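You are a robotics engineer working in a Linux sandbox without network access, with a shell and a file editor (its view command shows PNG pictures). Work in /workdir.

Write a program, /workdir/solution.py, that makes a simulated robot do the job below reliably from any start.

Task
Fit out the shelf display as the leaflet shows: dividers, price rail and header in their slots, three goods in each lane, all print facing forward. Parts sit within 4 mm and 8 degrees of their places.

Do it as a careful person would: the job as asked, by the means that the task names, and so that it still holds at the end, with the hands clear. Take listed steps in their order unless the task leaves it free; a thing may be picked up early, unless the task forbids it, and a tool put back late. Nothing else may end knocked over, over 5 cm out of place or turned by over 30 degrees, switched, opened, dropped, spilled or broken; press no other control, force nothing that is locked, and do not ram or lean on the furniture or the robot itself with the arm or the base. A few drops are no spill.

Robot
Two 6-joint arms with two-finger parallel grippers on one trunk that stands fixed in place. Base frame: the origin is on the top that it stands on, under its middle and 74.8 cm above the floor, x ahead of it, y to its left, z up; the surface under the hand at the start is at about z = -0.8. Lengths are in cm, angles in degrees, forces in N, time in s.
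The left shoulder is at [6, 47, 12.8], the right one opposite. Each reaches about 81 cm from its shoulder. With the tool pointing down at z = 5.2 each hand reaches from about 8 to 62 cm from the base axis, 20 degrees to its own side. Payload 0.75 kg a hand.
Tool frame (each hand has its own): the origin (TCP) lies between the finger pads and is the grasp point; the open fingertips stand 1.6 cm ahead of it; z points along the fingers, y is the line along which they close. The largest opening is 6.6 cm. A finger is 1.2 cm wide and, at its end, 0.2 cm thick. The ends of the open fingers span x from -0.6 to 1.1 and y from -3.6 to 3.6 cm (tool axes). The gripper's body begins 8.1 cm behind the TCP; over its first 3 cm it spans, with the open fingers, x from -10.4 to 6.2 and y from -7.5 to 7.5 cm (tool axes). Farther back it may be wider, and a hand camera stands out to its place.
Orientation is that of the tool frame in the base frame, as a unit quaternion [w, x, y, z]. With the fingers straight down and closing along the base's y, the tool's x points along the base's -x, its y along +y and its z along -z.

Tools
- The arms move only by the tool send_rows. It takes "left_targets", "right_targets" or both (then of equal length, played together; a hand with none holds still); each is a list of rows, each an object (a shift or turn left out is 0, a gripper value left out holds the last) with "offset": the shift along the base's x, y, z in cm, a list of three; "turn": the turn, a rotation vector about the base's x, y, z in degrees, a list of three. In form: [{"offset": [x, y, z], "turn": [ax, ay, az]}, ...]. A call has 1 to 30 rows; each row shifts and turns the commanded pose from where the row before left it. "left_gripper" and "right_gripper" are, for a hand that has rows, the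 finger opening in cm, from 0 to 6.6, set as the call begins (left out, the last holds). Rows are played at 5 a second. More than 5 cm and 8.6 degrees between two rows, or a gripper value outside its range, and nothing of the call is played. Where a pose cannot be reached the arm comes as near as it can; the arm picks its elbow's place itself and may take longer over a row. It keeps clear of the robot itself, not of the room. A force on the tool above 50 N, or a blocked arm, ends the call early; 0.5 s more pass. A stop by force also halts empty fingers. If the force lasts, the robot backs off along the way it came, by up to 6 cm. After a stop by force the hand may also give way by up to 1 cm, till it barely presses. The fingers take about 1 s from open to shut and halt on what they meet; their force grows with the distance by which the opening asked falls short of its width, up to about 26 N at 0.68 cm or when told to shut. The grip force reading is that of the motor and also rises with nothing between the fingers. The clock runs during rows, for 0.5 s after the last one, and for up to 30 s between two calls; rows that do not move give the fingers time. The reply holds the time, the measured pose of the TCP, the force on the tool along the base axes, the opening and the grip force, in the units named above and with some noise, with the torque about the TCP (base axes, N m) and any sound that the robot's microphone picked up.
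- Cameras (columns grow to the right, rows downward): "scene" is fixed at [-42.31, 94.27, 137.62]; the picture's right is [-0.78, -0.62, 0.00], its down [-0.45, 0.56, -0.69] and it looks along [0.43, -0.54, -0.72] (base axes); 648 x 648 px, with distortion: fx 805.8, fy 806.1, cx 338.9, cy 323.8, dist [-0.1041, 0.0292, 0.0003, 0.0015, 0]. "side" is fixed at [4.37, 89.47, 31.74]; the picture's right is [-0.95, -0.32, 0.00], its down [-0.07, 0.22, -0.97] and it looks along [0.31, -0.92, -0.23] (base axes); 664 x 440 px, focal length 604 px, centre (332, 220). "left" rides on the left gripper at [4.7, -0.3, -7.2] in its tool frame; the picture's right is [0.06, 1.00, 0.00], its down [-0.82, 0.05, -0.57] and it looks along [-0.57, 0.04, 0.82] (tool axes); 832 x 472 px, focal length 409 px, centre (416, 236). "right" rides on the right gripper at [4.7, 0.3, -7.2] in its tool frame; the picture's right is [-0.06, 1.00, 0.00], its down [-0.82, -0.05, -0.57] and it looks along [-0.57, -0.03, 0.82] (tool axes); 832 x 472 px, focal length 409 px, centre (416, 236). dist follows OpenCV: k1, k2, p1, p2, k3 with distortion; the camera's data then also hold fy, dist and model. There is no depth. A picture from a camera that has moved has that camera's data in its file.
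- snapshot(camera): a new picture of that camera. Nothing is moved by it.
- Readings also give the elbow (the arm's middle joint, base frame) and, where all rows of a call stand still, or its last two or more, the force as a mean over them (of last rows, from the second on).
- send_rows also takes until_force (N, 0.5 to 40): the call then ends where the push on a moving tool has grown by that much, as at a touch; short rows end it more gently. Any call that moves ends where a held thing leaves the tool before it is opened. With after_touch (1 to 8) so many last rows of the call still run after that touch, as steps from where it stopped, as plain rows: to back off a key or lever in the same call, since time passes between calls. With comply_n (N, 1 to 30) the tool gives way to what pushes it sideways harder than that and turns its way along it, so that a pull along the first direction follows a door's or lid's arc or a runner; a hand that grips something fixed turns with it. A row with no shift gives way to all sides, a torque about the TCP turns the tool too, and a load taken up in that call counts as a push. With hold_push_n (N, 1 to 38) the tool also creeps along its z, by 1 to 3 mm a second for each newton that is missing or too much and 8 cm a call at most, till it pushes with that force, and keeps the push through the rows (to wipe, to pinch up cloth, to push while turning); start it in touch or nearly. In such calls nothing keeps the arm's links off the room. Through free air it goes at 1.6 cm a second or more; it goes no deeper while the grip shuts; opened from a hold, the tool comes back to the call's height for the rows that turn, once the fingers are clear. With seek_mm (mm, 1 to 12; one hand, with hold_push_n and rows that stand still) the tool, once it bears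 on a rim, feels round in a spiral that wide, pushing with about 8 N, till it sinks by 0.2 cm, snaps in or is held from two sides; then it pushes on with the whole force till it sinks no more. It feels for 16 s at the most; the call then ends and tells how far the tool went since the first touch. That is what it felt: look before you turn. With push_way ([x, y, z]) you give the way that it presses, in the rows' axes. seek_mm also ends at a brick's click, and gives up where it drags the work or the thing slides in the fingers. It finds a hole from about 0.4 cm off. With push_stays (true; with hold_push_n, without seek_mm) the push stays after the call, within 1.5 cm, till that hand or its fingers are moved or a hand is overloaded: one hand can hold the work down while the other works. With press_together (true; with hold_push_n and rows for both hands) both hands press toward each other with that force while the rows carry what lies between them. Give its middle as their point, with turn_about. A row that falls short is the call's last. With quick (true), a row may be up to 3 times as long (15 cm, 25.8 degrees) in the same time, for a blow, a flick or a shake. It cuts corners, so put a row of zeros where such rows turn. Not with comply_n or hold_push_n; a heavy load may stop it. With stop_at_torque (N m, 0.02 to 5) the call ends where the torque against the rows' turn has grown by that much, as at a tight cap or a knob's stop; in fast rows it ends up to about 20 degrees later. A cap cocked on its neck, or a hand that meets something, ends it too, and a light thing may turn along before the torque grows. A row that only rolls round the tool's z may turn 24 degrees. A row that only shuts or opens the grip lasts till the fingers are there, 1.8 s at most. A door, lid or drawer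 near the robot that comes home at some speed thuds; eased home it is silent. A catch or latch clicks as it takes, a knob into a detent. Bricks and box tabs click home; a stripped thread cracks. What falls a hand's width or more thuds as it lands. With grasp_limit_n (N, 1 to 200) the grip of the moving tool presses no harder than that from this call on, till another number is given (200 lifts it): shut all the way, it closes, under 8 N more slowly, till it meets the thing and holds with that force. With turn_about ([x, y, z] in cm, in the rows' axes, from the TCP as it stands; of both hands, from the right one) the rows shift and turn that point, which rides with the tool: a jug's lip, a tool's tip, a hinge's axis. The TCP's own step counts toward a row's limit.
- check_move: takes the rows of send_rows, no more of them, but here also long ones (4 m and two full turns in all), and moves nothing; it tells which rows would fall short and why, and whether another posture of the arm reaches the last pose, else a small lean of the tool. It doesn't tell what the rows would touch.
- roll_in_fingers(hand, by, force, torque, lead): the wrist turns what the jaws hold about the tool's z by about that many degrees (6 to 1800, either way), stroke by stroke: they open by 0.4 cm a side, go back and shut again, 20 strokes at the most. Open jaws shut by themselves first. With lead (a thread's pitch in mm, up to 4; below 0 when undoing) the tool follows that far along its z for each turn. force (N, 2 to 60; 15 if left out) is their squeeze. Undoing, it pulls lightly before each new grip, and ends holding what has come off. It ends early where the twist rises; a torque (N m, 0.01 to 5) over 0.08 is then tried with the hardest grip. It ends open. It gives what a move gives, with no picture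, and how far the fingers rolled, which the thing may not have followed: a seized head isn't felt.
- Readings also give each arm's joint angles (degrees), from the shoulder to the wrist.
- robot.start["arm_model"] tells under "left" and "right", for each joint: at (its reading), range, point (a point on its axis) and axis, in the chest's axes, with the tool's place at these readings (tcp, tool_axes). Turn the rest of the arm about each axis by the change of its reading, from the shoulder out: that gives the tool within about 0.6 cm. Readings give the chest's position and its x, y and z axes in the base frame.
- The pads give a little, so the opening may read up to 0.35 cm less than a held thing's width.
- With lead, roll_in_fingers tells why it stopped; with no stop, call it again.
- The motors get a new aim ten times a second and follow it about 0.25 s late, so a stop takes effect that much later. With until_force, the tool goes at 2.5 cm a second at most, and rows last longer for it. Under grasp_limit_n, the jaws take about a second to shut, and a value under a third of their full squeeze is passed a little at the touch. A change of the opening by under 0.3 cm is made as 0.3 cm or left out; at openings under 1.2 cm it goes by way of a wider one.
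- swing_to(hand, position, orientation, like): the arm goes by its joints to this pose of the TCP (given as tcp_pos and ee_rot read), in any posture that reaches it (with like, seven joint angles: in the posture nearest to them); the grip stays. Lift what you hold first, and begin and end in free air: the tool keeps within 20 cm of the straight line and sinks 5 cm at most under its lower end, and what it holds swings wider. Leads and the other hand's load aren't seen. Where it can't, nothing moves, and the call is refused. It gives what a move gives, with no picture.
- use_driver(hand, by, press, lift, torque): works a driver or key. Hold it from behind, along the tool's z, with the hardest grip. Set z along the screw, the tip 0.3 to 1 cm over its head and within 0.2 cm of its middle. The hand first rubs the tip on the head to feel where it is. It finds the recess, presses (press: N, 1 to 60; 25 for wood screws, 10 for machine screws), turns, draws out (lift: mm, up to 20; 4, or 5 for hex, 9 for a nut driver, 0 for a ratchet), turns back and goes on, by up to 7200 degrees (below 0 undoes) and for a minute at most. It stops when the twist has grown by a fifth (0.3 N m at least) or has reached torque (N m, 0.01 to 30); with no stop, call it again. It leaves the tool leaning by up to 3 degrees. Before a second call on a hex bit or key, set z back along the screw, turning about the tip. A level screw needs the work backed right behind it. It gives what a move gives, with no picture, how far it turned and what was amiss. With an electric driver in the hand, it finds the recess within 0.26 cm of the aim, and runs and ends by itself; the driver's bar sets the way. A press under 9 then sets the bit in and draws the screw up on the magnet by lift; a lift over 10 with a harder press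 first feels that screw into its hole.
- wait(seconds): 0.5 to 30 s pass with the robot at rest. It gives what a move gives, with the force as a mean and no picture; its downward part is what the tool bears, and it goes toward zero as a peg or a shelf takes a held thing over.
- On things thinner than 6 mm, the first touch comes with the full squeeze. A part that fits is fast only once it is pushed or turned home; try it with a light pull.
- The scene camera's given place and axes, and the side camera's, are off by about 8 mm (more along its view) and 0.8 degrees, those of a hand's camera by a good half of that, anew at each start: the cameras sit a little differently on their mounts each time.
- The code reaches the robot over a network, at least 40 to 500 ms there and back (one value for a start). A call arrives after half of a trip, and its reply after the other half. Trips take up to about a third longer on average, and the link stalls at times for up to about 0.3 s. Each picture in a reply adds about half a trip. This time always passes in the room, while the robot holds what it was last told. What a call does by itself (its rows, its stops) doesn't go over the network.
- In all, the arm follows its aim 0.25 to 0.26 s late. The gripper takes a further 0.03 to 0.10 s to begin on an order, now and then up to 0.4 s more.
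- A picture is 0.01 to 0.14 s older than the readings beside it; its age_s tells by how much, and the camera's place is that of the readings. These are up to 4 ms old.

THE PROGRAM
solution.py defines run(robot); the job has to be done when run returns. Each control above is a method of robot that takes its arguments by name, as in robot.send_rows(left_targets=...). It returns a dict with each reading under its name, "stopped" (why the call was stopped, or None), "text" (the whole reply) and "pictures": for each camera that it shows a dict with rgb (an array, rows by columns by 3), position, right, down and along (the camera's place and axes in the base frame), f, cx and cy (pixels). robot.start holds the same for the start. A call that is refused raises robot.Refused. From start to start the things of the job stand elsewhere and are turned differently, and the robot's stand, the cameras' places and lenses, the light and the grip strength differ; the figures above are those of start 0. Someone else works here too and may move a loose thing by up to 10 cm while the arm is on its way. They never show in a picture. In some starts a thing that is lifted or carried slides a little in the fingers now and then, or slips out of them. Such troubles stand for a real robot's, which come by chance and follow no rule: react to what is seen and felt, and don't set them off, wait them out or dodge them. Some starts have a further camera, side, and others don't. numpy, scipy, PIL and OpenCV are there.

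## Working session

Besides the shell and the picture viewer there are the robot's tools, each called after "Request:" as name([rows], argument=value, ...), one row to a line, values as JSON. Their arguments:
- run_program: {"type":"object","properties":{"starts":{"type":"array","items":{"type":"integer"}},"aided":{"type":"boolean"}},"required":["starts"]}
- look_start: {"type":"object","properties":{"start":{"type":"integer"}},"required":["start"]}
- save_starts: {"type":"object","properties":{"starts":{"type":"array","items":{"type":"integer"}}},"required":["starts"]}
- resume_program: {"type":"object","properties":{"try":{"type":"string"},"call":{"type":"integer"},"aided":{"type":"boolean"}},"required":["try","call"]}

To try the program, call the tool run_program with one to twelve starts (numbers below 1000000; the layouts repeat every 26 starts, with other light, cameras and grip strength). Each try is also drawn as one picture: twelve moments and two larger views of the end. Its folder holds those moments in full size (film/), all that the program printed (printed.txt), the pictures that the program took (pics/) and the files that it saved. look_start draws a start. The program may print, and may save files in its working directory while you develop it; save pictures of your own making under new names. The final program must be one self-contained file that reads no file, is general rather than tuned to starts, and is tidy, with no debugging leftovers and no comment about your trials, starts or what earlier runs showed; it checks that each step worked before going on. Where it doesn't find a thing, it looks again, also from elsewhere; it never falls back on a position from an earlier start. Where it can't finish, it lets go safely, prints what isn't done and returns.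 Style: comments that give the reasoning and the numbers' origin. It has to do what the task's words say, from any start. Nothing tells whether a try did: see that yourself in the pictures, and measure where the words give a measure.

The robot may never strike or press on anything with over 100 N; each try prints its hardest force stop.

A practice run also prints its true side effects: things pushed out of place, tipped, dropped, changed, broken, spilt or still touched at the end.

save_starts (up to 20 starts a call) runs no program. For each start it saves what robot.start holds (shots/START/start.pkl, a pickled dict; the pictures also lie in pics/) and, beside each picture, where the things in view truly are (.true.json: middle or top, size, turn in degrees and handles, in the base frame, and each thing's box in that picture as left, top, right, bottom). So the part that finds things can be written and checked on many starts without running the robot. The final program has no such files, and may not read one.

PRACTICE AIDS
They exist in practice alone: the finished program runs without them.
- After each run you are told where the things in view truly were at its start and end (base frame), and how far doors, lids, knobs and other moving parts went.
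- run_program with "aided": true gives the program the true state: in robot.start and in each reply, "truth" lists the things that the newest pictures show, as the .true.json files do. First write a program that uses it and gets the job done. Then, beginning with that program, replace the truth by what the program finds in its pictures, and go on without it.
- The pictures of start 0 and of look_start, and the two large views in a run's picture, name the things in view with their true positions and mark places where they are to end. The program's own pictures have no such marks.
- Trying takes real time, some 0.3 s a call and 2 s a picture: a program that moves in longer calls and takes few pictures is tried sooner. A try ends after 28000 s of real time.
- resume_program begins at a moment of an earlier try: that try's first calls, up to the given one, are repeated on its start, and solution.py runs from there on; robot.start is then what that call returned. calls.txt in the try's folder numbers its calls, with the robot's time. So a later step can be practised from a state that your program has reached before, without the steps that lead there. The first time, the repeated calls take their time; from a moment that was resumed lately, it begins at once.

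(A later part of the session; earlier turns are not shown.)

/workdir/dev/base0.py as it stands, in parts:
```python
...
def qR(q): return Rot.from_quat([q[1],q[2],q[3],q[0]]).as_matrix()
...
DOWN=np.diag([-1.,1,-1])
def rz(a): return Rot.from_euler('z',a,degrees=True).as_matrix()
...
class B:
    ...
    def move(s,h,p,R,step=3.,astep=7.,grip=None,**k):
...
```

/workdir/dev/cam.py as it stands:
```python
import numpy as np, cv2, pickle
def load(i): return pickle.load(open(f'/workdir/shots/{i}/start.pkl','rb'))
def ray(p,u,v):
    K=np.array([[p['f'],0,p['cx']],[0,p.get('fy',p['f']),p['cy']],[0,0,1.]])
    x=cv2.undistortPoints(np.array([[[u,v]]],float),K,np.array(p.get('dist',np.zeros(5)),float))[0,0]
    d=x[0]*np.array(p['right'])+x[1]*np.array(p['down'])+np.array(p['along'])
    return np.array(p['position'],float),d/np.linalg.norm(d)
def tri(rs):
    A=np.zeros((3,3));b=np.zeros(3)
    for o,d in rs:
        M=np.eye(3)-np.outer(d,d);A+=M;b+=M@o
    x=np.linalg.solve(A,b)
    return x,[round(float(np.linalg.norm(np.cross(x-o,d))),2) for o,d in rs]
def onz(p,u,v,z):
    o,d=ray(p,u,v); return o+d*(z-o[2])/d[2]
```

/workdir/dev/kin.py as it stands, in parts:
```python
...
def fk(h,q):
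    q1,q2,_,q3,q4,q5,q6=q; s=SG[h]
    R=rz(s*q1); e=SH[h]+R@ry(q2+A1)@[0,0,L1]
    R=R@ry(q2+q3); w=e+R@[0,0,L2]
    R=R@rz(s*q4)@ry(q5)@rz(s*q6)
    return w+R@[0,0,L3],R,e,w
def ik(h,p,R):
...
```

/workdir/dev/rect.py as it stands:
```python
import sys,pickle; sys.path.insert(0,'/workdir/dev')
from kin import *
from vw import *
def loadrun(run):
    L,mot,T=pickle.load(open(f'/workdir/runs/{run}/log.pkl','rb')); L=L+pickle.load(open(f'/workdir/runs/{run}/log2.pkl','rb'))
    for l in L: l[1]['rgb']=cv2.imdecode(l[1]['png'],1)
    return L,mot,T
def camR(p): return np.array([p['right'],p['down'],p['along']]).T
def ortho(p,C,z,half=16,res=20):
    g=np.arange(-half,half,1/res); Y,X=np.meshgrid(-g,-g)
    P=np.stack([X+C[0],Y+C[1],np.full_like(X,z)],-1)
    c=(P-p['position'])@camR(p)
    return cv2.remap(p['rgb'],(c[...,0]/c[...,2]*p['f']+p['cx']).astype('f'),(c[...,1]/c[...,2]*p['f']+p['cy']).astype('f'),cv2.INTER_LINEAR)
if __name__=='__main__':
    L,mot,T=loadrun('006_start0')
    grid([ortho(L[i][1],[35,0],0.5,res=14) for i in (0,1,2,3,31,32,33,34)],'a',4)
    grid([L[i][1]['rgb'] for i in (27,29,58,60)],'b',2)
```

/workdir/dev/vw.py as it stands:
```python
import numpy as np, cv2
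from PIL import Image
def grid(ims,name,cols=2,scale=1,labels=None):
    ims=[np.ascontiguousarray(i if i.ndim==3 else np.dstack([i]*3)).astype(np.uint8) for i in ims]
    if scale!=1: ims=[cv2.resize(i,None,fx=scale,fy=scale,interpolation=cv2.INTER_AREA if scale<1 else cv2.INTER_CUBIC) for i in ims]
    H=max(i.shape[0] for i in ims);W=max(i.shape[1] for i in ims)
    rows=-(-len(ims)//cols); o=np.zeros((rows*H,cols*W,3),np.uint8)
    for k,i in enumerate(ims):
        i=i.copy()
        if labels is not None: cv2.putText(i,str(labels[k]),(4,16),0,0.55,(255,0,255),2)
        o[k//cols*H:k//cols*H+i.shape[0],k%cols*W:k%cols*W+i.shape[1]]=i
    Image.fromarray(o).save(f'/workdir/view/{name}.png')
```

View /workdir/view/a.png

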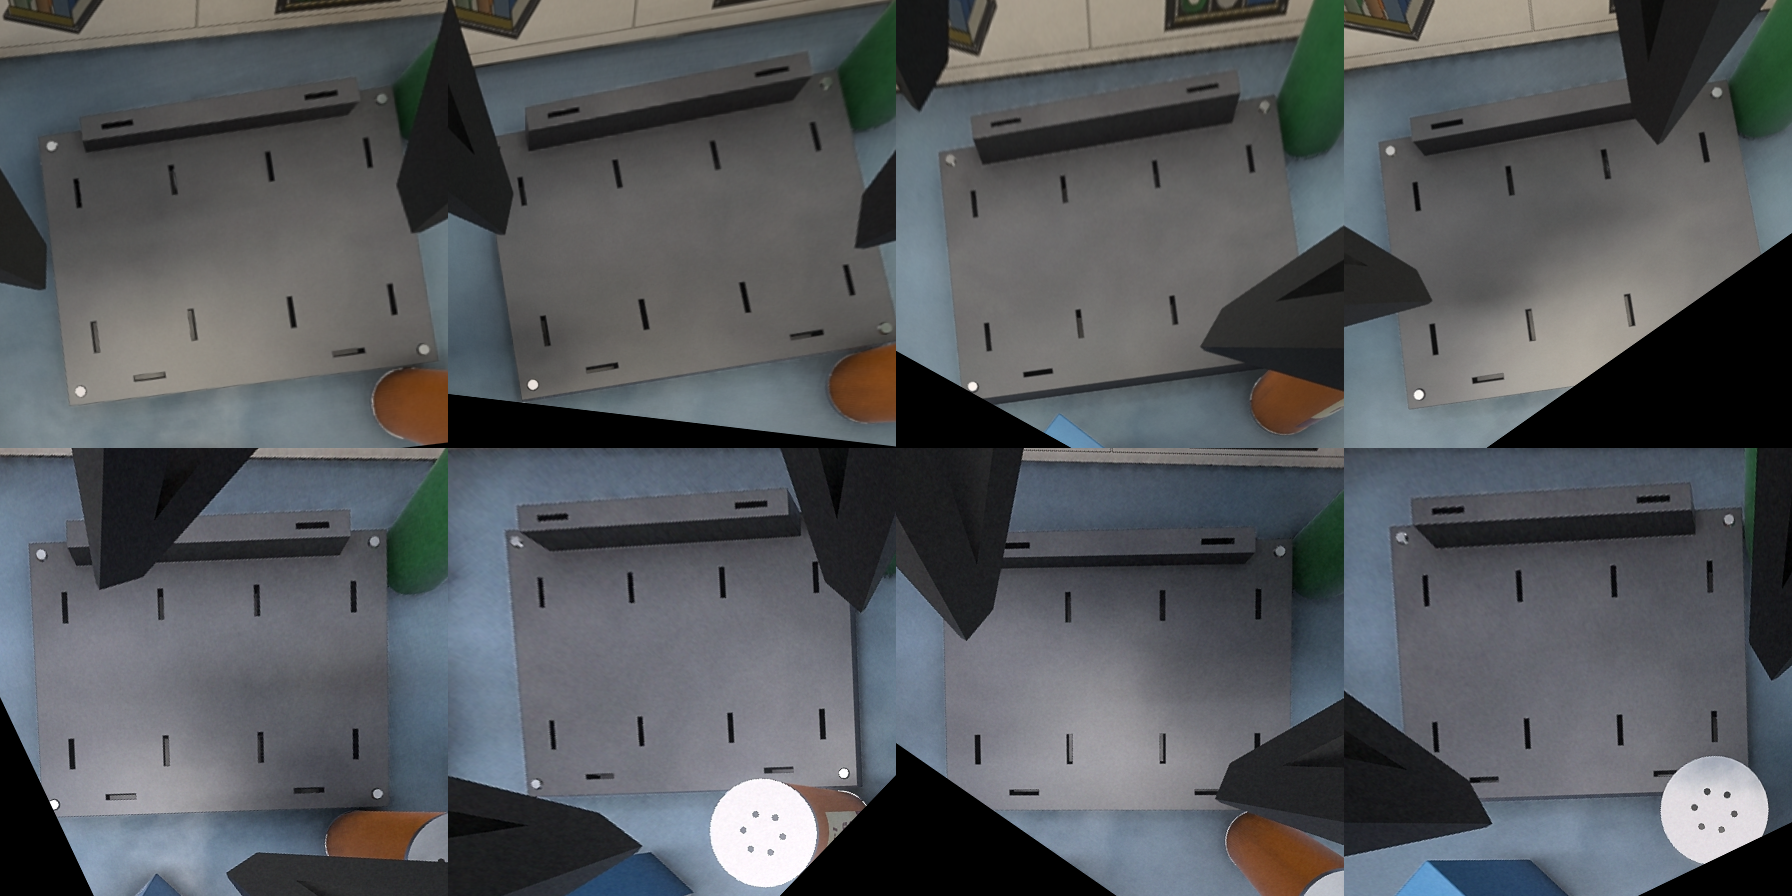

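View /workdir/view/b.png

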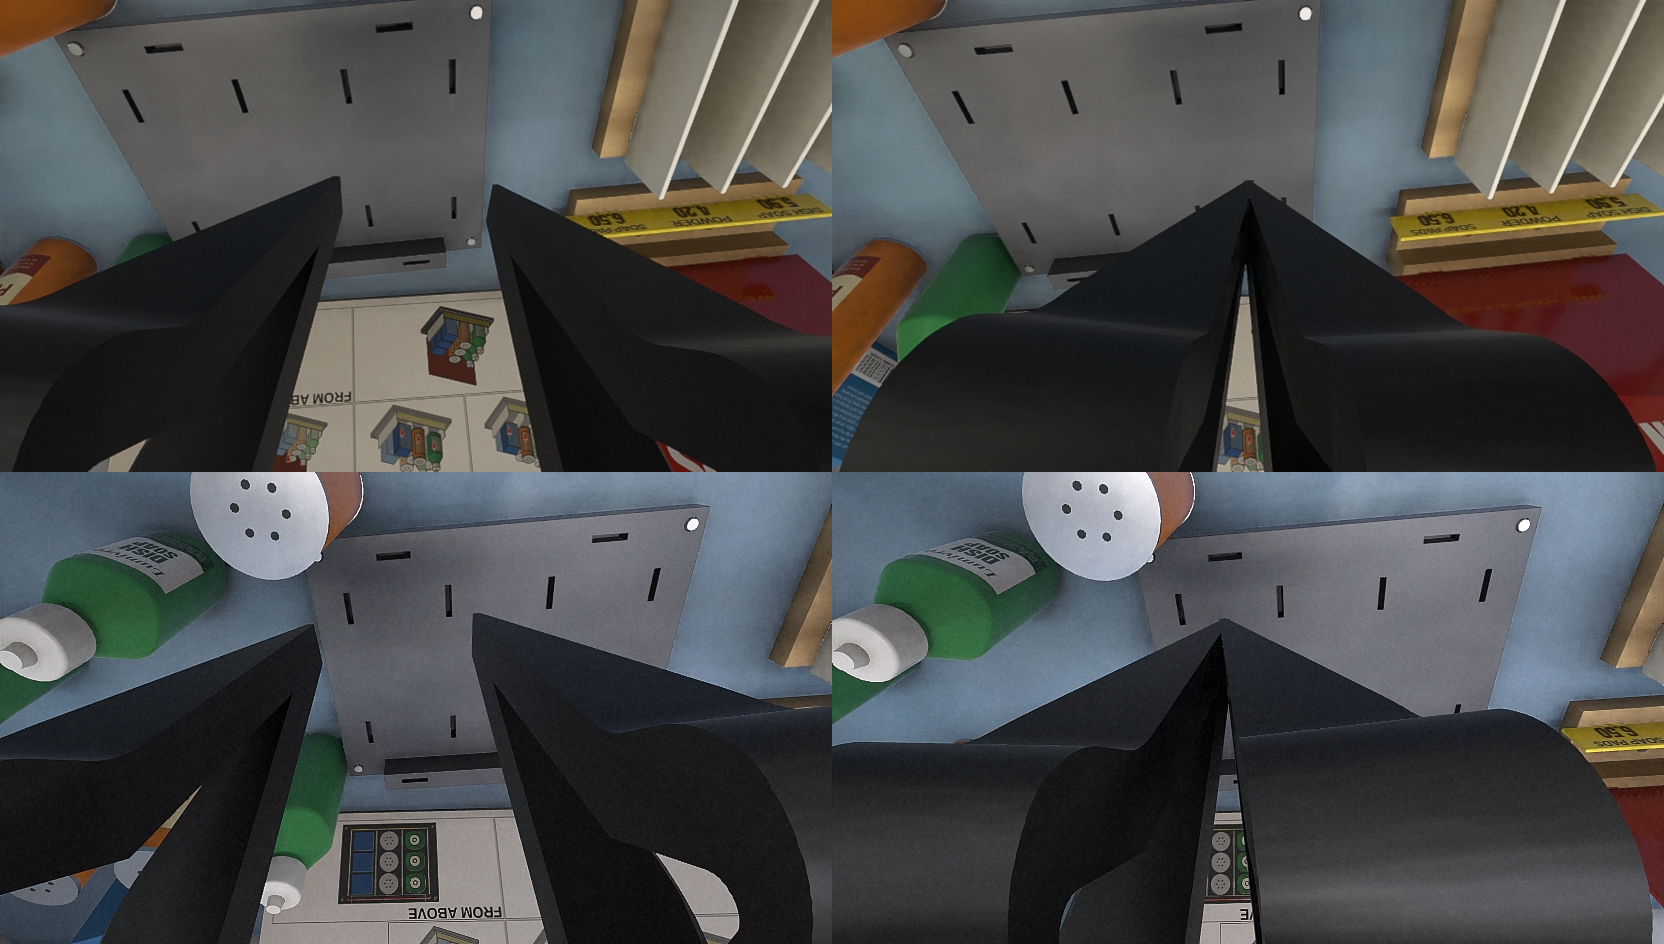

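```bash
cd /workdir; cat > dev/ba.py <<'E'
from rect import *
from scipy.optimize import least_squares
from scipy import ndimage as ndi
np.set_printoptions(suppress=True,precision=3,linewidth=170)
G0=dict(dx=5.1,pitch=6.8,rx=-8.5,ry=6.7,hx=9.1,hy=6.7,hz=2.2,sl=1.1,sw=.21,rl=1.1,rw=.21,hl=1.1,hw=.21)
def slots(g):
    S=[(sx*g['dx'],k*g['pitch'],0,g['sl'],g['sw']) for k in(1.5,.5,-.5,-1.5) for sx in(-1,1)]
    S+=[(g['rx'],sy*g['ry'],0,g['rw'],g['rl']) for sy in(1,-1)]+[(g['hx'],sy*g['hy'],g['hz'],g['hw'],g['hl']) for sy in(1,-1)]
    return np.array(S)
def edgepts(g):
    P=[];N=[];I=[]
    for i,(x,y,z,a,b) in enumerate(slots(g)):
        for s in(-1,1):
            for t in (np.linspace(-.8,.8,7) if a>b else [0]): P.append((x+t*a,y+s*b,z));N.append((1,0,0,0,s));I.append(i)
            for t in (np.linspace(-.8,.8,7) if a<b else [0]): P.append((x+s*a,y+t*b,z));N.append((0,1,0,s,0));I.append(i)
    return np.array(P),np.array(N,float),np.array(I)
F=408.6;CC=np.array([415.5,235.5])
def proj(P,R,t,f=F):
    c=(P-t)@R; return c[:,:2]/c[:,2:]*f+CC
def blobs(p):
    g=cv2.GaussianBlur(p['rgb'].astype('f').mean(2),(0,0),.8)
    cl=cv2.morphologyEx(g,cv2.MORPH_CLOSE,np.ones((15,15)))
    m=((g<0.75*cl)&(cl>45)).astype('u1'); n,lab,st,ce=cv2.connectedComponentsWithStats(m)
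    out=[]
    for i in range(1,n):
        if not 20<st[i,4]<900: continue
        x,y,w,h=st[i,:4]; v,u=np.nonzero(lab[y:y+h,x:x+w]==i); uv=np.c_[u+x,v+y]
        d=np.c_[(uv-CC)/F,np.ones(len(u))]@camR(p).T
        W=p['position']+d*((0.5-p['position'][2])/d[:,2:])
        ev,E=np.linalg.eigh(np.cov(W[:,:2].T)); l=np.sqrt(12*np.abs(ev))
        if 1.5<l[1]<3.2 and .15<l[0]<.8: out.append((*ce[i],*W[:,:2].mean(0),abs(E[0,1])>.707))
    return np.array(out)
def coarse(p,g):
    B=blobs(p); S=slots(g); best=(0,)
    if len(B)<5: return None
    z=B[:,2]+1j*B[:,3]; m=S[:10,0]+1j*S[:10,1]; kind=np.arange(10)<8
    same=(B[:,4:5]>0)==kind
    for i in range(len(B)):
      for j in range(i):
        for k in np.nonzero(same[i])[0]:
          for l in np.nonzero(same[j])[0]:
            if k==l: continue
            a=(z[i]-z[j])/(m[k]-m[l])
            if not .8<abs(a)<1.2 or abs(np.angle(a))>.45: continue
            D=np.abs(z[:,None]-(a*(m-m[k])+z[i]))+9*~same
            sc=np.maximum(0,1-(D.min(0)/1.2)**2).sum()
            if sc>best[0]: best=(sc,D)
    if best[0]<5: return None
    D=best[1]; k=np.nonzero(D.min(0)<1.2)[0]; uv=B[D.argmin(0)[k],:2]
    ok,rv,tv=cv2.solvePnP(S[k,:3].copy(),uv.copy(),np.array([[F,0,CC[0]],[0,F,CC[1]],[0,0,1]]),None)
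    R=cv2.Rodrigues(rv)[0].T; return R,-R@tv[:,0]
def measure(gray,g,R,t,r=3):
    P,N,I=edgepts(g); uv=proj(P,R,t); tg=proj(P+.01*N[:,:3],R,t)-uv; o=proj(P+.01*np.c_[N[:,3:],0*I],R,t)-uv
    tg/=np.linalg.norm(tg,axis=1)[:,None]; n=np.c_[tg[:,1],-tg[:,0]]; n*=np.sign((n*o).sum(1))[:,None]
    s=np.arange(-r-1,r+1.01,.25); Q=uv[:,None]+s[None,:,None]*n[:,None]
    pr=sum(ndi.map_coordinates(gray,[Q[...,1]+k*tg[:,1:],Q[...,0]+k*tg[:,:1]],order=1,cval=0) for k in(-1,0,1))/3
    d=ndi.gaussian_filter1d(pr,2,axis=1,order=1,mode='nearest')*4; k=d[:,4:-4].argmax(1)+4; a=np.arange(len(k))
    off=s[k]+.125*(d[a,k-1]-d[a,k+1])/(d[a,k-1]+d[a,k+1]-2*d[a,k]-1e-9)
    ok=(d[a,k]>6)&(np.abs(s[k])<r)&(uv>8).all(1)&(uv<[824,464]).all(1)&(pr[:,-1]>45)
    return np.nonzero(ok)[0],(uv+off[:,None]*n)[ok],n[ok]
def refine(gray,g,R,t):
    P=edgepts(g)[0]
    for r in(4,2.5,2):
        i,uv,n=measure(gray,g,R,t,r)
        f=lambda x:((proj(P[i],Rot.from_rotvec(x[:3]).as_matrix()@R,t+x[3:])-uv)*n).sum(1)
        s=least_squares(f,np.zeros(6),loss='cauchy',f_scale=.5); R=Rot.from_rotvec(s.x[:3]).as_matrix()@R; t=t+s.x[3:]
    return R,t,np.median(np.abs(s.fun)),len(i)
if __name__=='__main__':
  for run,pitch in(('006_start0',6.8),('006_start5',6.8*22.0/20.7)):
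    L,mot,T=loadrun(run); g={k:v*pitch/6.8 for k,v in G0.items()}; V=[]
    for n,l in enumerate(L):
        c=coarse(l[1],g)
        if c: V.append([n,l[1]['rgb'].astype('f').mean(2),*c])
    keys=[k for k in g if k!='pitch']
    for it in range(3):
        for v in V: v[2:]=refine(v[1],g,v[2],v[3])
        M=[measure(v[1],g,v[2],v[3],(5,3,2)[it]) for v in V]
        def f(x):
            P=edgepts({**g,**dict(zip(keys,x))})[0]; o=[]
            for a,(v,(i,uv,n)) in enumerate(zip(V,M)):
                y=x[13+6*a:19+6*a]; o.append(((proj(P[i],Rot.from_rotvec(y[:3]).as_matrix()@v[2],v[3]+y[3:],F+x[12]*(it==1))-uv)*n).sum(1))
            return np.concatenate(o)
        s=least_squares(f,np.r_[[g[k] for k in keys],np.zeros(1+6*len(V))],loss='soft_l1',f_scale=.4,max_nfev=8,x_scale='jac')
        g.update(zip(keys,s.x)); print(run,len(V),{k:round(float(v*6.8/pitch),3) for k,v in g.items()},s.x[12],np.median(np.abs(s.fun)))
    for v in V: v[2:]=refine(v[1],g,v[2],v[3])
    pickle.dump((g,[(v[0],*v[2:]) for v in V]),open(f'/workdir/runs/{run}/pnp.pkl','wb'))
E
cd dev; time python3 ba.py
```

```text
006_start0 62 {'dx': 5.212, 'pitch': 6.8, 'rx': -8.485, 'ry': 6.708, 'hx': 9.105, 'hy': 6.622, 'hz': 2.188, 'sl': 1.107, 'sw': 0.201, 'rl': 1.093, 'rw': 0.206, 'hl': 0.921, 'hw': 0.269} 1.6588516609663496e-14 0.1767857248830813
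006_start0 62 {'dx': 5.243, 'pitch': 6.8, 'rx': -8.472, 'ry': 6.808, 'hx': 9.123, 'hy': 6.634, 'hz': 2.202, 'sl': 1.101, 'sw': 0.199, 'rl': 1.086, 'rw': 0.208, 'hl': 0.903, 'hw': 0.286} -0.022679028289256702 0.14461313800410086
006_start0 62 {'dx': 5.18, 'pitch': 6.8, 'rx': -8.364, 'ry': 6.796, 'hx': 9.225, 'hy': 6.645, 'hz': 2.183, 'sl': 1.078, 'sw': 0.199, 'rl': 1.092, 'rw': 0.212, 'hl': 0.895, 'hw': 0.333} -1.8013476735114508e-13 0.1294324995171217
006_start5 62 {'dx': 5.165, 'pitch': 6.8, 'rx': -8.487, 'ry': 6.845, 'hx': 9.076, 'hy': 6.941, 'hz': 2.152, 'sl': 1.091, 'sw': 0.201, 'rl': 1.05, 'rw': 0.208, 'hl': 1.104, 'hw': 0.321} 1.3650229970764122e-14 0.1938795582929121
006_start5 62 {'dx': 5.187, 'pitch': 6.8, 'rx': -8.412, 'ry': 6.772, 'hx': 9.086, 'hy': 6.685, 'hz': 2.134, 'sl': 1.087, 'sw': 0.197, 'rl': 1.116, 'rw': 0.209, 'hl': 0.904, 'hw': 0.46} 0.4062277960186856 0.16202156233239506
006_start5 62 {'dx': 5.163, 'pitch': 6.8, 'rx': -8.362, 'ry': 6.788, 'hx': 9.092, 'hy': 6.584, 'hz': 2.137, 'sl': 1.082, 'sw': 0.197, 'rl': 1.091, 'rw': 0.211, 'hl': 0.8, 'hw': 0.545} -1.1726912626336088e-13 0.13811444393268135
real	0m28.537s
user	0m34.770s
sys	0m0.645s
```

```bash
cd /workdir/dev; cat > avg.py <<'E'
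from ba import *
L,mot,T=loadrun('006_start0'); g,V=pickle.load(open('/workdir/runs/006_start0/pnp.pkl','rb'))
def o(v,z,C,half,res):
    p=dict(L[v[0]][1]); p['right'],p['down'],p['along']=v[1].T; p['position']=v[2]; p['cx'],p['cy']=CC
    return ortho(p,C,z,half,res)
A=np.median([o(v,0,[0,0],14,30) for v in V[:57]],0)
B=np.median([o(v,2.18,[9,7],3.5,60) for v in V[:57]],0)
B2=np.median([o(v,2.18,[9,-7],3.5,60) for v in V[:57]],0)
C=np.median([o(v,0,[-7,9.5],3.5,60) for v in V[:57]],0)
D=o(V[0],0,[-7,9.5],3.5,60)
grid([A,np.vstack([np.hstack([B,B2]),np.hstack([C,D])])],'a',2)
E
python3 avg.py
```

```text
(no output)
```

View /workdir/view/a.png

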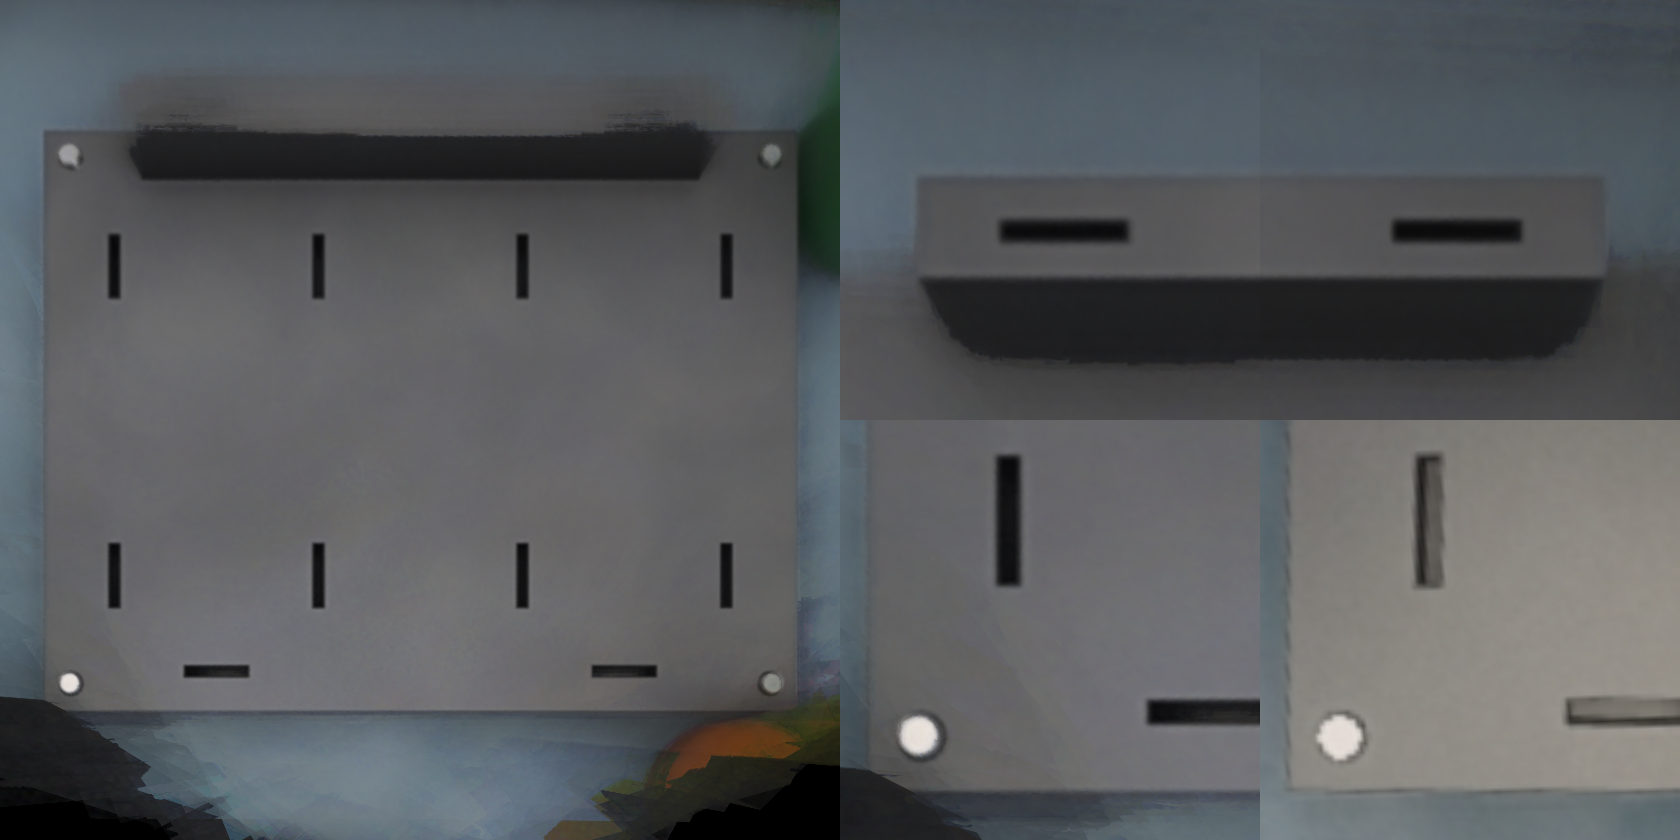

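```bash
cd /workdir/dev; sed -i 's/^G0=.*/G0=dict(dx=5.15,pitch=6.8,rx=-8.37,ry=6.8,hx=8.82,hy=6.8,hz=1.97,sl=1.08,sw=.2,rl=1.08,rw=.2,hl=1.08,hw=.2)/; s/(5,3,2)\[it\]/(3,2,2)[it]/' ba.py; python3 ba.py; cat > errm.py <<'E'
from ba import *
J=[0,1,3,4,5,6]
for run in sys.argv[1:]:
    L,mot,T=loadrun(run); g,V=pickle.load(open(f'/workdir/runs/{run}/pnp.pkl','rb'))
    for h in('left','right'):
        W=[v for v in V if L[v[0]][0]==h][:27]
        Q=np.array([ik(h,L[v[0]][2][h+'_tcp_pos'],qR(L[v[0]][2][h+'_ee_rot'])) for v in W])
        RC=Rot.from_matrix([qR(L[v[0]][2][h+'_ee_rot']).T@camR(L[v[0]][1]) for v in W]).mean().as_matrix()
        TC=np.mean([qR(L[v[0]][2][h+'_ee_rot']).T@(L[v[0]][1]['position']-L[v[0]][2][h+'_tcp_pos']) for v in W],0)
        Q=np.array([ik(h,L[v[0]][1]['position']-camR(L[v[0]][1])@RC.T@TC,camR(L[v[0]][1])@RC.T) for v in W])
        D=np.sign(np.diff(np.vstack([Q[:1],Q]),axis=0))[:,J]
        def tau(q):
            p,R,e,w=fk(h,q); s=SG[h]; a=rz(s*q[0])[:,1]; R4=rz(s*q[0])@ry(q[1]+q[3])@rz(s*q[4])
            c=w+R@[-1,0,9]; gv=np.array([0,0,-1.])
            t=lambda o,ax,ms:sum(m*np.cross(x-o,gv)@ax for m,x in ms)/30
            return np.array([0,t(SH[h],a,[(1,c),(1,(e+w)/2),(.8,(e+SH[h])/2)]),t(e,a,[(1,c),(1,(e+w)/2)]),t(w,s*R4[:,2],[(1,c)]),t(w,R4[:,1],[(1,c)]),t(w,s*R[:,2],[(1,c)])])
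        TA=np.array([tau(q) for q in Q])
        print(run,h,TC)
        for name,mask in(('off',[1,1,0,0,0,0]),('+grav',[1,1,1,0,0,0]),('+dir',[1,1,1,1,0,0]),('+sgn',[1,1,1,1,1,0]),('+gain',[1,1,1,1,1,1])):
            def f(x,raw=False):
                X=x[6:42].reshape(6,6)*np.array(mask)[:,None]; o=[]
                Rp=Rot.from_rotvec(x[3:6],degrees=True).as_matrix()
                for v,q,d,ta in zip(W,Q,D,TA):
                    q=q.copy(); q[J]+=X[0]+X[2]*ta+X[3]*d+X[4]*np.tanh(ta*50)+X[5]*(q-Q.mean(0))[J]/57
                    p,R=fk(h,q)[:2]; Rc=R@Rot.from_rotvec(X[1,3:],degrees=True).as_matrix()@RC; tc=p+R@(TC+X[1,:3])
                    Rm=Rp@v[1]; tm=Rp@v[2]*(1+x[42])+x[:3]
                    o.append(np.r_[tc+Rc[:,2]*12-tm-Rm[:,2]*12,Rot.from_matrix(Rc@Rm.T).as_rotvec(degrees=True)])
                if raw: return np.array(o)
                return np.r_[(np.array(o)/[.1,.1,.1,.3,.3,.3]).ravel(),x[6:12]/4,x[12:18]/.4,x[18:42]/3,x[3:5]/.01,x[42]/.05]
            s=least_squares(f,np.r_[35,0,0,np.zeros(40)]); r=f(s.x,True)
            print(f'  {name:6}',r.std(0),'plate',s.x[[0,1,2,5]],'pitch',round(g['pitch']*(1+s.x[42]),3))
        print(s.x[6:42].reshape(6,6))
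E
python3 errm.py 006_start0 006_start5
```

```text
006_start0 62 {'dx': 5.151, 'pitch': 6.8, 'rx': -8.34, 'ry': 6.796, 'hx': 8.758, 'hy': 6.799, 'hz': 2.062, 'sl': 1.081, 'sw': 0.198, 'rl': 1.092, 'rw': 0.208, 'hl': 1.076, 'hw': 0.183} -38001.76557156393 0.11919212420589743
006_start0 62 {'dx': 5.15, 'pitch': 6.8, 'rx': -8.341, 'ry': 6.797, 'hx': 8.757, 'hy': 6.799, 'hz': 2.062, 'sl': 1.081, 'sw': 0.199, 'rl': 1.092, 'rw': 0.211, 'hl': 1.076, 'hw': 0.183} -0.20039217667097656 0.12136956330969012
006_start0 62 {'dx': 5.15, 'pitch': 6.8, 'rx': -8.341, 'ry': 6.797, 'hx': 8.757, 'hy': 6.799, 'hz': 2.063, 'sl': 1.081, 'sw': 0.199, 'rl': 1.092, 'rw': 0.212, 'hl': 1.076, 'hw': 0.183} -5858.479538424348 0.12136140761630396
006_start5 62 {'dx': 5.149, 'pitch': 6.8, 'rx': -8.341, 'ry': 6.797, 'hx': 8.76, 'hy': 6.8, 'hz': 2.06, 'sl': 1.079, 'sw': 0.197, 'rl': 1.091, 'rw': 0.209, 'hl': 1.074, 'hw': 0.181} 5670.23837563206 0.12486978059614431
006_start5 62 {'dx': 5.149, 'pitch': 6.8, 'rx': -8.341, 'ry': 6.797, 'hx': 8.758, 'hy': 6.8, 'hz': 2.061, 'sl': 1.079, 'sw': 0.197, 'rl': 1.091, 'rw': 0.211, 'hl': 1.074, 'hw': 0.181} -0.12500196888816936 0.12470061875874558
006_start5 62 {'dx': 5.149, 'pitch': 6.8, 'rx': -8.341, 'ry': 6.797, 'hx': 8.758, 'hy': 6.8, 'hz': 2.061, 'sl': 1.079, 'sw': 0.197, 'rl': 1.091, 'rw': 0.211, 'hl': 1.074, 'hw': 0.181} 6152.882053592162 0.1242376118252696
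006_start0 left [ 4.769 -0.274 -7.254]
  off    [0.019 0.016 0.025 0.029 0.06  0.04 ] plate [35.277  1.91   0.899  4.042] pitch 6.702
  +grav  [0.018 0.016 0.024 0.032 0.051 0.038] plate [35.293  1.889  0.837  4.051] pitch 6.705
  +dir   [0.018 0.016 0.023 0.035 0.049 0.04 ] plate [35.292  1.889  0.846  4.051] pitch 6.704
  +sgn   [0.018 0.016 0.023 0.036 0.05  0.037] plate [35.294  1.884  0.83   4.05 ] pitch 6.705
  +gain  [0.018 0.015 0.022 0.037 0.047 0.046] plate [35.31   1.818  0.851  4.049] pitch 6.681
[[-0.     0.567 -0.276 -4.865  1.264 -4.519]
 [ 0.437 -0.038  0.404 -0.016 -0.107  0.046]
 [-0.    -0.088  0.082  0.477 -0.332 -0.005]
 [-0.005 -0.008  0.    -0.012 -0.005 -0.02 ]
 [-0.     0.319 -0.155 -0.009  0.003 -0.031]
 [-0.344 -0.074 -0.117 -0.036 -0.018 -0.007]]
006_start0 right [ 4.686  0.212 -7.211]
  off    [0.038 0.033 0.088 0.109 0.074 0.064] plate [32.94   1.514  1.071  3.458] pitch 6.693
  +grav  [0.037 0.037 0.085 0.105 0.075 0.065] plate [32.891  1.412  1.185  3.464] pitch 6.691
  +dir   [0.035 0.036 0.084 0.108 0.075 0.068] plate [32.892  1.422  1.175  3.478] pitch 6.682
  +sgn   [0.036 0.035 0.084 0.106 0.074 0.065] plate [32.884  1.409  1.214  3.475] pitch 6.681
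  +gain  [0.035 0.034 0.084 0.102 0.073 0.062] plate [32.853  1.37   1.32   3.49 ] pitch 6.65
[[-0.    -0.05   0.118  3.593  1.808 -1.573]
 [-0.307  0.46   0.332 -0.247 -0.295 -0.055]
 [-0.    -0.203 -0.322 -0.189 -0.834 -0.002]
 [-0.013 -0.006 -0.005 -0.004  0.036 -0.02 ]
 [ 0.    -0.028  0.066 -0.01   0.06   0.126]
 [-0.164  0.206 -0.339 -0.206 -0.328  0.023]]
006_start5 left [ 4.771 -0.268 -7.252]
  off    [0.021 0.019 0.023 0.052 0.035 0.029] plate [34.497 -1.41   1.524  2.899] pitch 7.094
  +grav  [0.02  0.018 0.022 0.046 0.033 0.03 ] plate [34.491 -1.388  1.49   2.897] pitch 7.095
  +dir   [0.019 0.017 0.021 0.047 0.034 0.029] plate [34.495 -1.399  1.473  2.897] pitch 7.093
  +sgn   [0.019 0.017 0.021 0.046 0.034 0.029] plate [34.495 -1.4    1.468  2.898] pitch 7.094
  +gain  [0.019 0.016 0.02  0.044 0.036 0.03 ] plate [34.465 -1.355  1.566  2.9  ] pitch 7.077
[[-0.    -0.192  0.091 -2.264 -2.13  -5.221]
 [ 0.261 -0.133 -0.027  0.412 -0.3    0.062]
 [-0.     0.101 -0.225 -0.159 -0.19  -0.003]
 [-0.005  0.     0.007  0.003  0.018 -0.005]
 [ 0.    -0.108  0.051 -0.019 -0.006 -0.05 ]
 [-0.05  -0.333 -0.178 -0.418 -0.2    0.02 ]]
006_start5 right [ 4.686  0.209 -7.212]
  off    [0.017 0.023 0.031 0.054 0.049 0.024] plate [33.388 -2.517  1.411  1.18 ] pitch 7.132
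  +grav  [0.018 0.023 0.03  0.055 0.049 0.023] plate [33.386 -2.521  1.426  1.18 ] pitch 7.135
  +dir   [0.019 0.022 0.027 0.056 0.049 0.023] plate [33.394 -2.517  1.414  1.178] pitch 7.14
  +sgn   [0.019 0.022 0.027 0.057 0.05  0.023] plate [33.396 -2.514  1.404  1.176] pitch 7.141
  +gain  [0.018 0.022 0.027 0.059 0.05  0.024] plate [33.384 -2.535  1.444  1.173] pitch 7.132
[[-0.     0.244 -0.431 -2.67   1.388 -2.053]
 [ 0.097  0.117  0.127  0.634 -0.333 -0.03 ]
 [-0.     0.008  0.279 -0.186  0.009  0.001]
 [ 0.004  0.015  0.031  0.007  0.009  0.001]
 [-0.     0.137 -0.243  0.012  0.029  0.001]
 [-0.029 -0.049 -0.118 -0.026 -0.01  -0.002]]
```

```bash
cd /workdir/dev; cat > room.py <<'E'
from cam import *
from kin import *
from vw import *
import json,glob
def truth(i):
    T={}
    for f in glob.glob(f'/workdir/shots/{i}/pics/*.true.json'):
        for t in json.load(open(f))['things']: T[(t['name'],tuple(t['centre']))]=t
    return list(T.values())
def frame(i):
    T=truth(i); r=[t for t in T if t['name']=='price rail'][0]; D=sorted([t['centre'] for t in T if t['name']=='shelf divider'],key=lambda c:c[1])
    yaw=(np.degrees(np.arctan2(D[0][0]-D[-1][0],D[-1][1]-D[0][1]))+r['yaw']+90)/2
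    C=np.array(r['centre'])-rz(yaw)@[7.3,29,0]; C[2]=r['foot_top_z'][0]-.5
    return C,yaw
def pj(p,P):
    c=(np.array(P,float)-p['position'])@np.array([p['right'],p['down'],p['along']]).T
    K=np.array([[p['f'],0,p['cx']],[0,p.get('fy',p['f']),p['cy']],[0,0,1.]])
    return cv2.projectPoints(c,np.zeros(3),np.zeros(3),K,np.array(p.get('dist',np.zeros(5)),float))[0][:,0]
if __name__=='__main__':
    ims=[];ids=[i for i in range(26) if i not in(12,)]
    for i in ids[:24]:
        C,yaw=frame(i); p=load(i)['pictures']['scene']; im=p['rgb'].copy()
        # view of the plane y=-58 of the work frame
        X,Z=np.meshgrid(np.arange(50,-60,-1/3),np.arange(75,-5,-1/3))
        P=np.stack([X,X*0-58,Z],-1).reshape(-1,3)@rz(yaw).T+C
        uv=pj(p,P).reshape(*X.shape,2).astype('f')
        o=cv2.remap(im,uv[...,0],uv[...,1],cv2.INTER_LINEAR)
        for z in(0,35): o[(75-z)*3,::2]=(255,0,0)
        for x in(-20,40): o[::2,(50-x)*3]=(255,0,0)
        ims.append(o)
    grid(ims,'a',6,labels=ids)
E
python3 room.py
```

```text
(no output)
```

View /workdir/view/a.png

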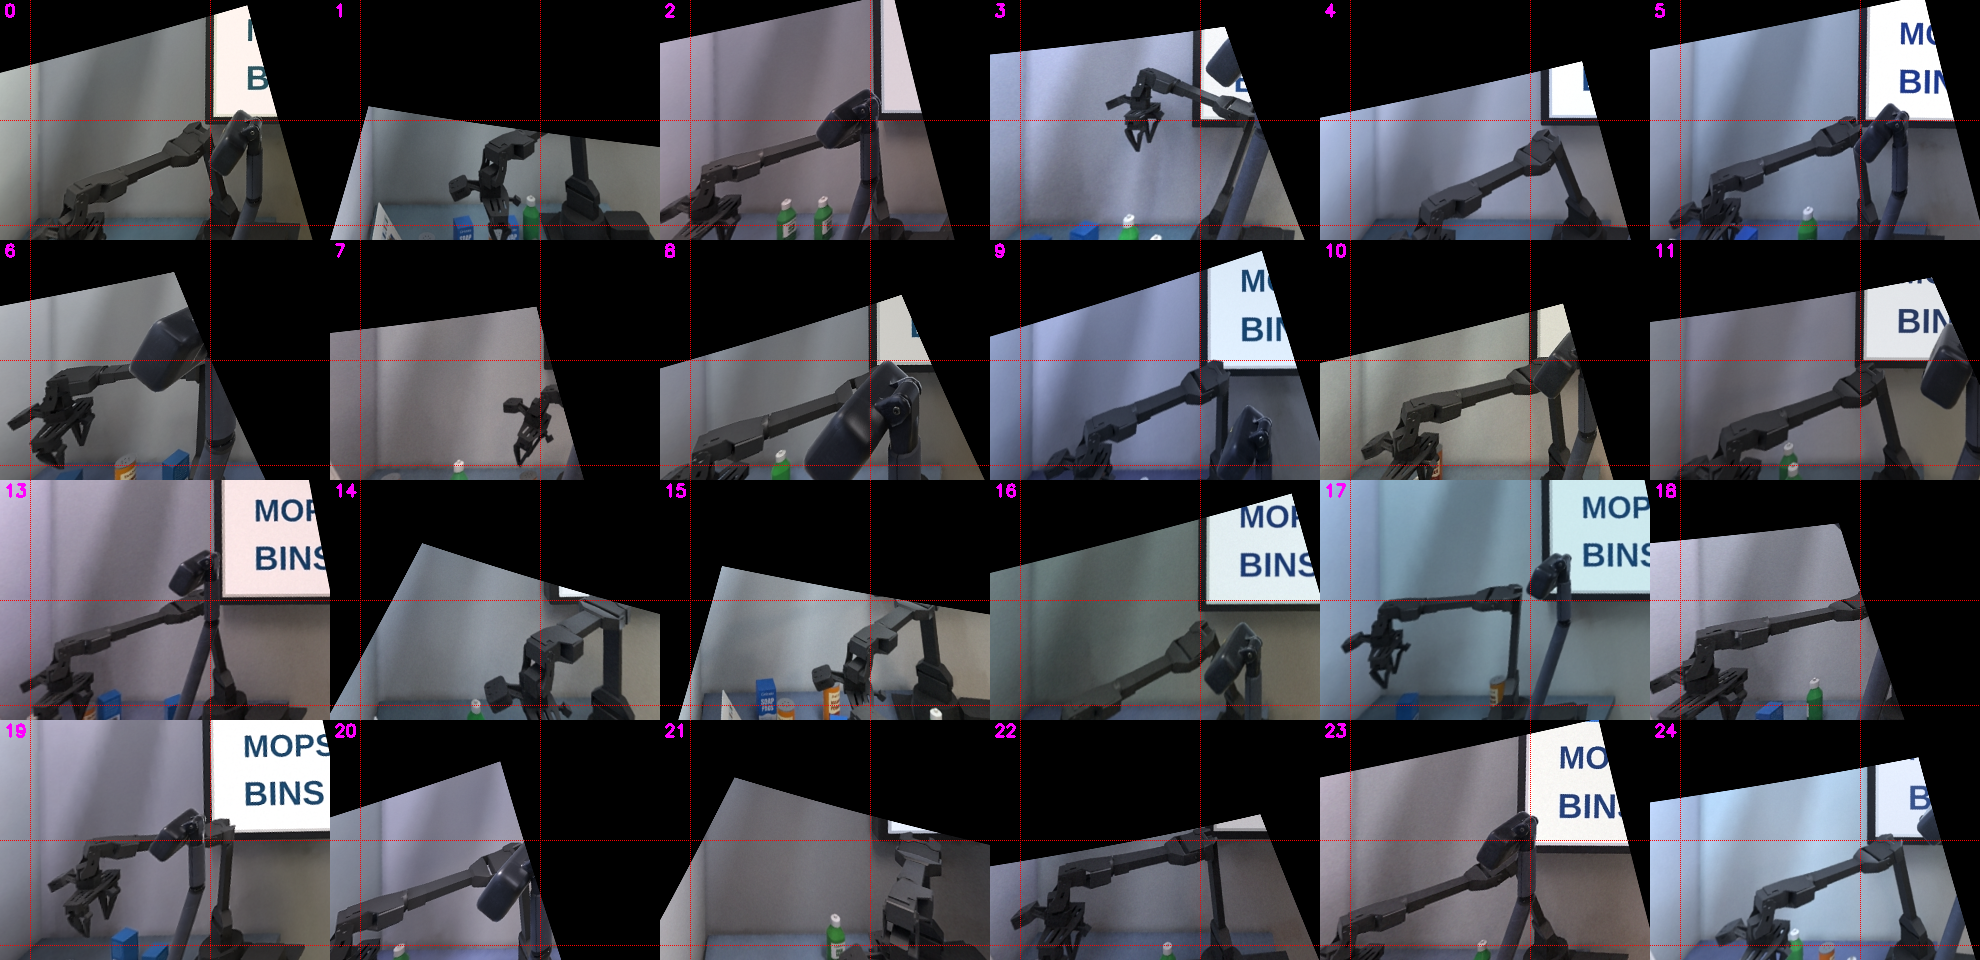

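```bash
cd /workdir; cat > solution.py <<'E'
import sys; sys.path.insert(0,'/workdir/dev')
from kin import *
def run(robot):
    sys.stdout=open('out.txt','w')
    b=B(robot); mot=[]; rng=np.random.default_rng(0)
    def strip(w): return {k:v for k,v in w.items() if k not in('pictures','truth','text')}
    h='left'
    b.move('right',[33,-24,25],DOWN)
    b.move(h,[33,3,22],DOWN); b.move(h,[33,3,9],DOWN)
    q0=ik(h,*b.cmd[h]); M=np.array([1,1,0,1,1,1,1.])
    def seq(qs,tag):
        rows=[]
        for q in qs:
            p,R=fk(h,q)[:2]
            rows.append({'offset':(p-b.cmd[h][0]).tolist(),'turn':Rot.from_matrix(R@b.cmd[h][1].T).as_rotvec(degrees=True).tolist()}); b.cmd[h]=[p,R]
        r=robot.send_rows(left_targets=rows); mot.append((tag,qs[-1]-q0,ik(h,r[h+'_tcp_pos'],qR(r[h+'_ee_rot']))-q0,strip(r)))
    for a in np.r_[np.arange(0,2,.1),np.arange(2,-1.5,-.1),np.arange(-1.5,0.5,.1)]: seq([q0+a*M],'tri')
    for k in range(20):
        q=q0+M*rng.uniform(-1,1,7); seq([q,q],'step')
    for k in range(14):
        q=q0+M*rng.uniform(-1,1,7)
        seq([q+M*1.2*(1-i/14)*(-1)**i for i in range(15)],'dith1')
    for k in range(14):
        q=q0+M*rng.uniform(-1,1,7)
        seq([q+M*1.2*(1-(i//2)/14)*(-1)**(i//2) for i in range(30)],'dith2')
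    for k in range(14):
        q=q0+M*rng.uniform(-1,1,7)
        seq([q-M*2]+[q-M*2*(1-i/8) for i in range(9)],'ramp')
    for k in range(3): seq([q]*5,'hold')
    pickle.dump(mot,open('log.pkl','wb'))
E
```

```text
(no output)
```

Request:
run_program(starts=[0], aided=true)

```text
start 0: the program crashed; ended at 262 s after 131 calls; force stops 0; side effects: none; picture: runs/007_start0/film.png
truly, at the start (base frame, cm): shelf divider middle [27.4, 35.6, 2.8], turned 2.0 degrees; shelf divider middle [27.6, 31.5, 2.8], turned 2.0 degrees; shelf divider middle [27.8, 27.5, 2.8], turned 2.0 degrees; shelf divider middle [27.9, 23.4, 2.8], turned 2.0 degrees; price rail middle [40.2, 30.0, 1.7], turned -88.0 degrees; header board middle [45.1, 30.2, 10.0], turned -88.0 degrees; dish soap bottle middle [27.2, -20.2, 6.4], turned -115.0 degrees; dish soap bottle middle [32.2, -32.2, 6.4], turned 24.0 degrees; dish soap bottle middle [43.3, -13.8, 6.4], turned 9.0 degrees; scouring powder can middle [43.0, -21.8, 5.3], turned -60.0 degrees; scouring powder can middle [43.3, -29.5, 5.3], turned -99.0 degrees; scouring powder can middle [22.7, -10.4, 5.3], turned -38.0 degrees; soap pad box middle [17.2, -26.7, 4.3], turned 131.0 degrees; soap pad box middle [16.7, 4.7, 4.3], turned -42.0 degrees; soap pad box middle [55.8, -31.1, 4.3], turned 20.0 degrees; leaflet middle [59.5, 1.6, 12.2], turned -90.0 degrees
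truly, at the end (base frame, cm): shelf divider middle [27.4, 35.6, 2.8], turned 2.0 degrees; shelf divider middle [27.6, 31.5, 2.8], turned 2.0 degrees; shelf divider middle [27.8, 27.5, 2.8], turned 2.0 degrees; shelf divider middle [27.9, 23.4, 2.8], turned 2.0 degrees; price rail middle [40.2, 30.0, 1.7], turned -88.0 degrees; header board middle [45.1, 30.2, 10.0], turned -88.0 degrees; dish soap bottle middle [27.2, -20.2, 6.4], turned -115.0 degrees; dish soap bottle middle [32.2, -32.2, 6.4], turned 24.0 degrees; dish soap bottle middle [43.3, -13.8, 6.4], turned 9.0 degrees; scouring powder can middle [43.0, -21.8, 5.3], turned -60.0 degrees; scouring powder can middle [43.3, -29.5, 5.3], turned -99.0 degrees; scouring powder can middle [22.7, -10.4, 5.3], turned -38.0 degrees; soap pad box middle [17.2, -26.7, 4.3], turned 131.0 degrees; soap pad box middle [16.7, 4.7, 4.3], turned -42.0 degrees; soap pad box middle [55.8, -31.1, 4.3], turned 20.0 degrees; leaflet middle [59.5, 1.6, 12.2], turned -90.0 degrees
Traceback (most recent call last):
  File "solution.py", line 28, in run
    seq([q-M*2]+[q-M*2*(1-i/8) for i in range(9)],'ramp')
    ~~~^^^^^^^^^^^^^^^^^^^^^^^^^^^^^^^^^^^^^^^^^^^^^^^^^^
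  File "solution.py", line 16, in seq
    r=robot.send_rows(left_targets=rows); mot.append((tag,qs[-1]-q0,ik(h,r[h+'_tcp_pos'],qR(r[h+'_ee_rot']))-q0,strip(r)))
Refused: row 1 steps farther than a row can; nothing moved
```

```bash
cd /workdir; python3 -c "
import pickle,glob,numpy as np
np.set_printoptions(suppress=True,precision=2,linewidth=400)
m=pickle.load(open(sorted(glob.glob('runs/*/log.pkl'))[-1],'rb'))
J=[0,1,3,4,5,6]
tri=[x for x in m if x[0]=='tri']
for j in J: print(j,' '.join(str(int(round(x[2][j]*100 if j<4 else x[2][j]*10))) for x in tri))
for t in('step','dith1','dith2','ramp','hold'):
    e=np.array([(x[2]-x[1])[J] for x in m if x[0]==t]); print(t,e.mean(0),e.std(0))
print([x[3]['t'] for x in m[:5]])
"
```

```text
0 
1 
3 
4 
5 
6 
step nan nan
dith1 nan nan
dith2 nan nan
ramp nan nan
hold nan nan<string>:9: RuntimeWarning: Mean of empty slice.
numpy/_core/_methods.py:144: RuntimeWarning: invalid value encountered in scalar divide
  ret = ret.dtype.type(ret / rcount)
numpy/_core/_methods.py:222: RuntimeWarning: Degrees of freedom <= 0 for slice
  ret = _var(a, axis=axis, dtype=dtype, out=out, ddof=ddof,
numpy/_core/_methods.py:180: RuntimeWarning: invalid value encountered in divide
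  arrmean = um.true_divide(arrmean, div, out=arrmean,
numpy/_core/_methods.py:214: RuntimeWarning: invalid value encountered in scalar divide
  ret = ret.dtype.type(ret / rcount)
Traceback (most recent call last):
  File "<string>", line 10, in <module>
    print([x[3]['t'] for x in m[:5]])
           ~~~~^^^^^
TypeError: tuple indices must be integers or slices, not str
```

```bash
cd /workdir; sed -i "s/seq(\[q-M\*2\]+/seq([q,q-M*2]+/" solution.py
```

```text
(no output)
```

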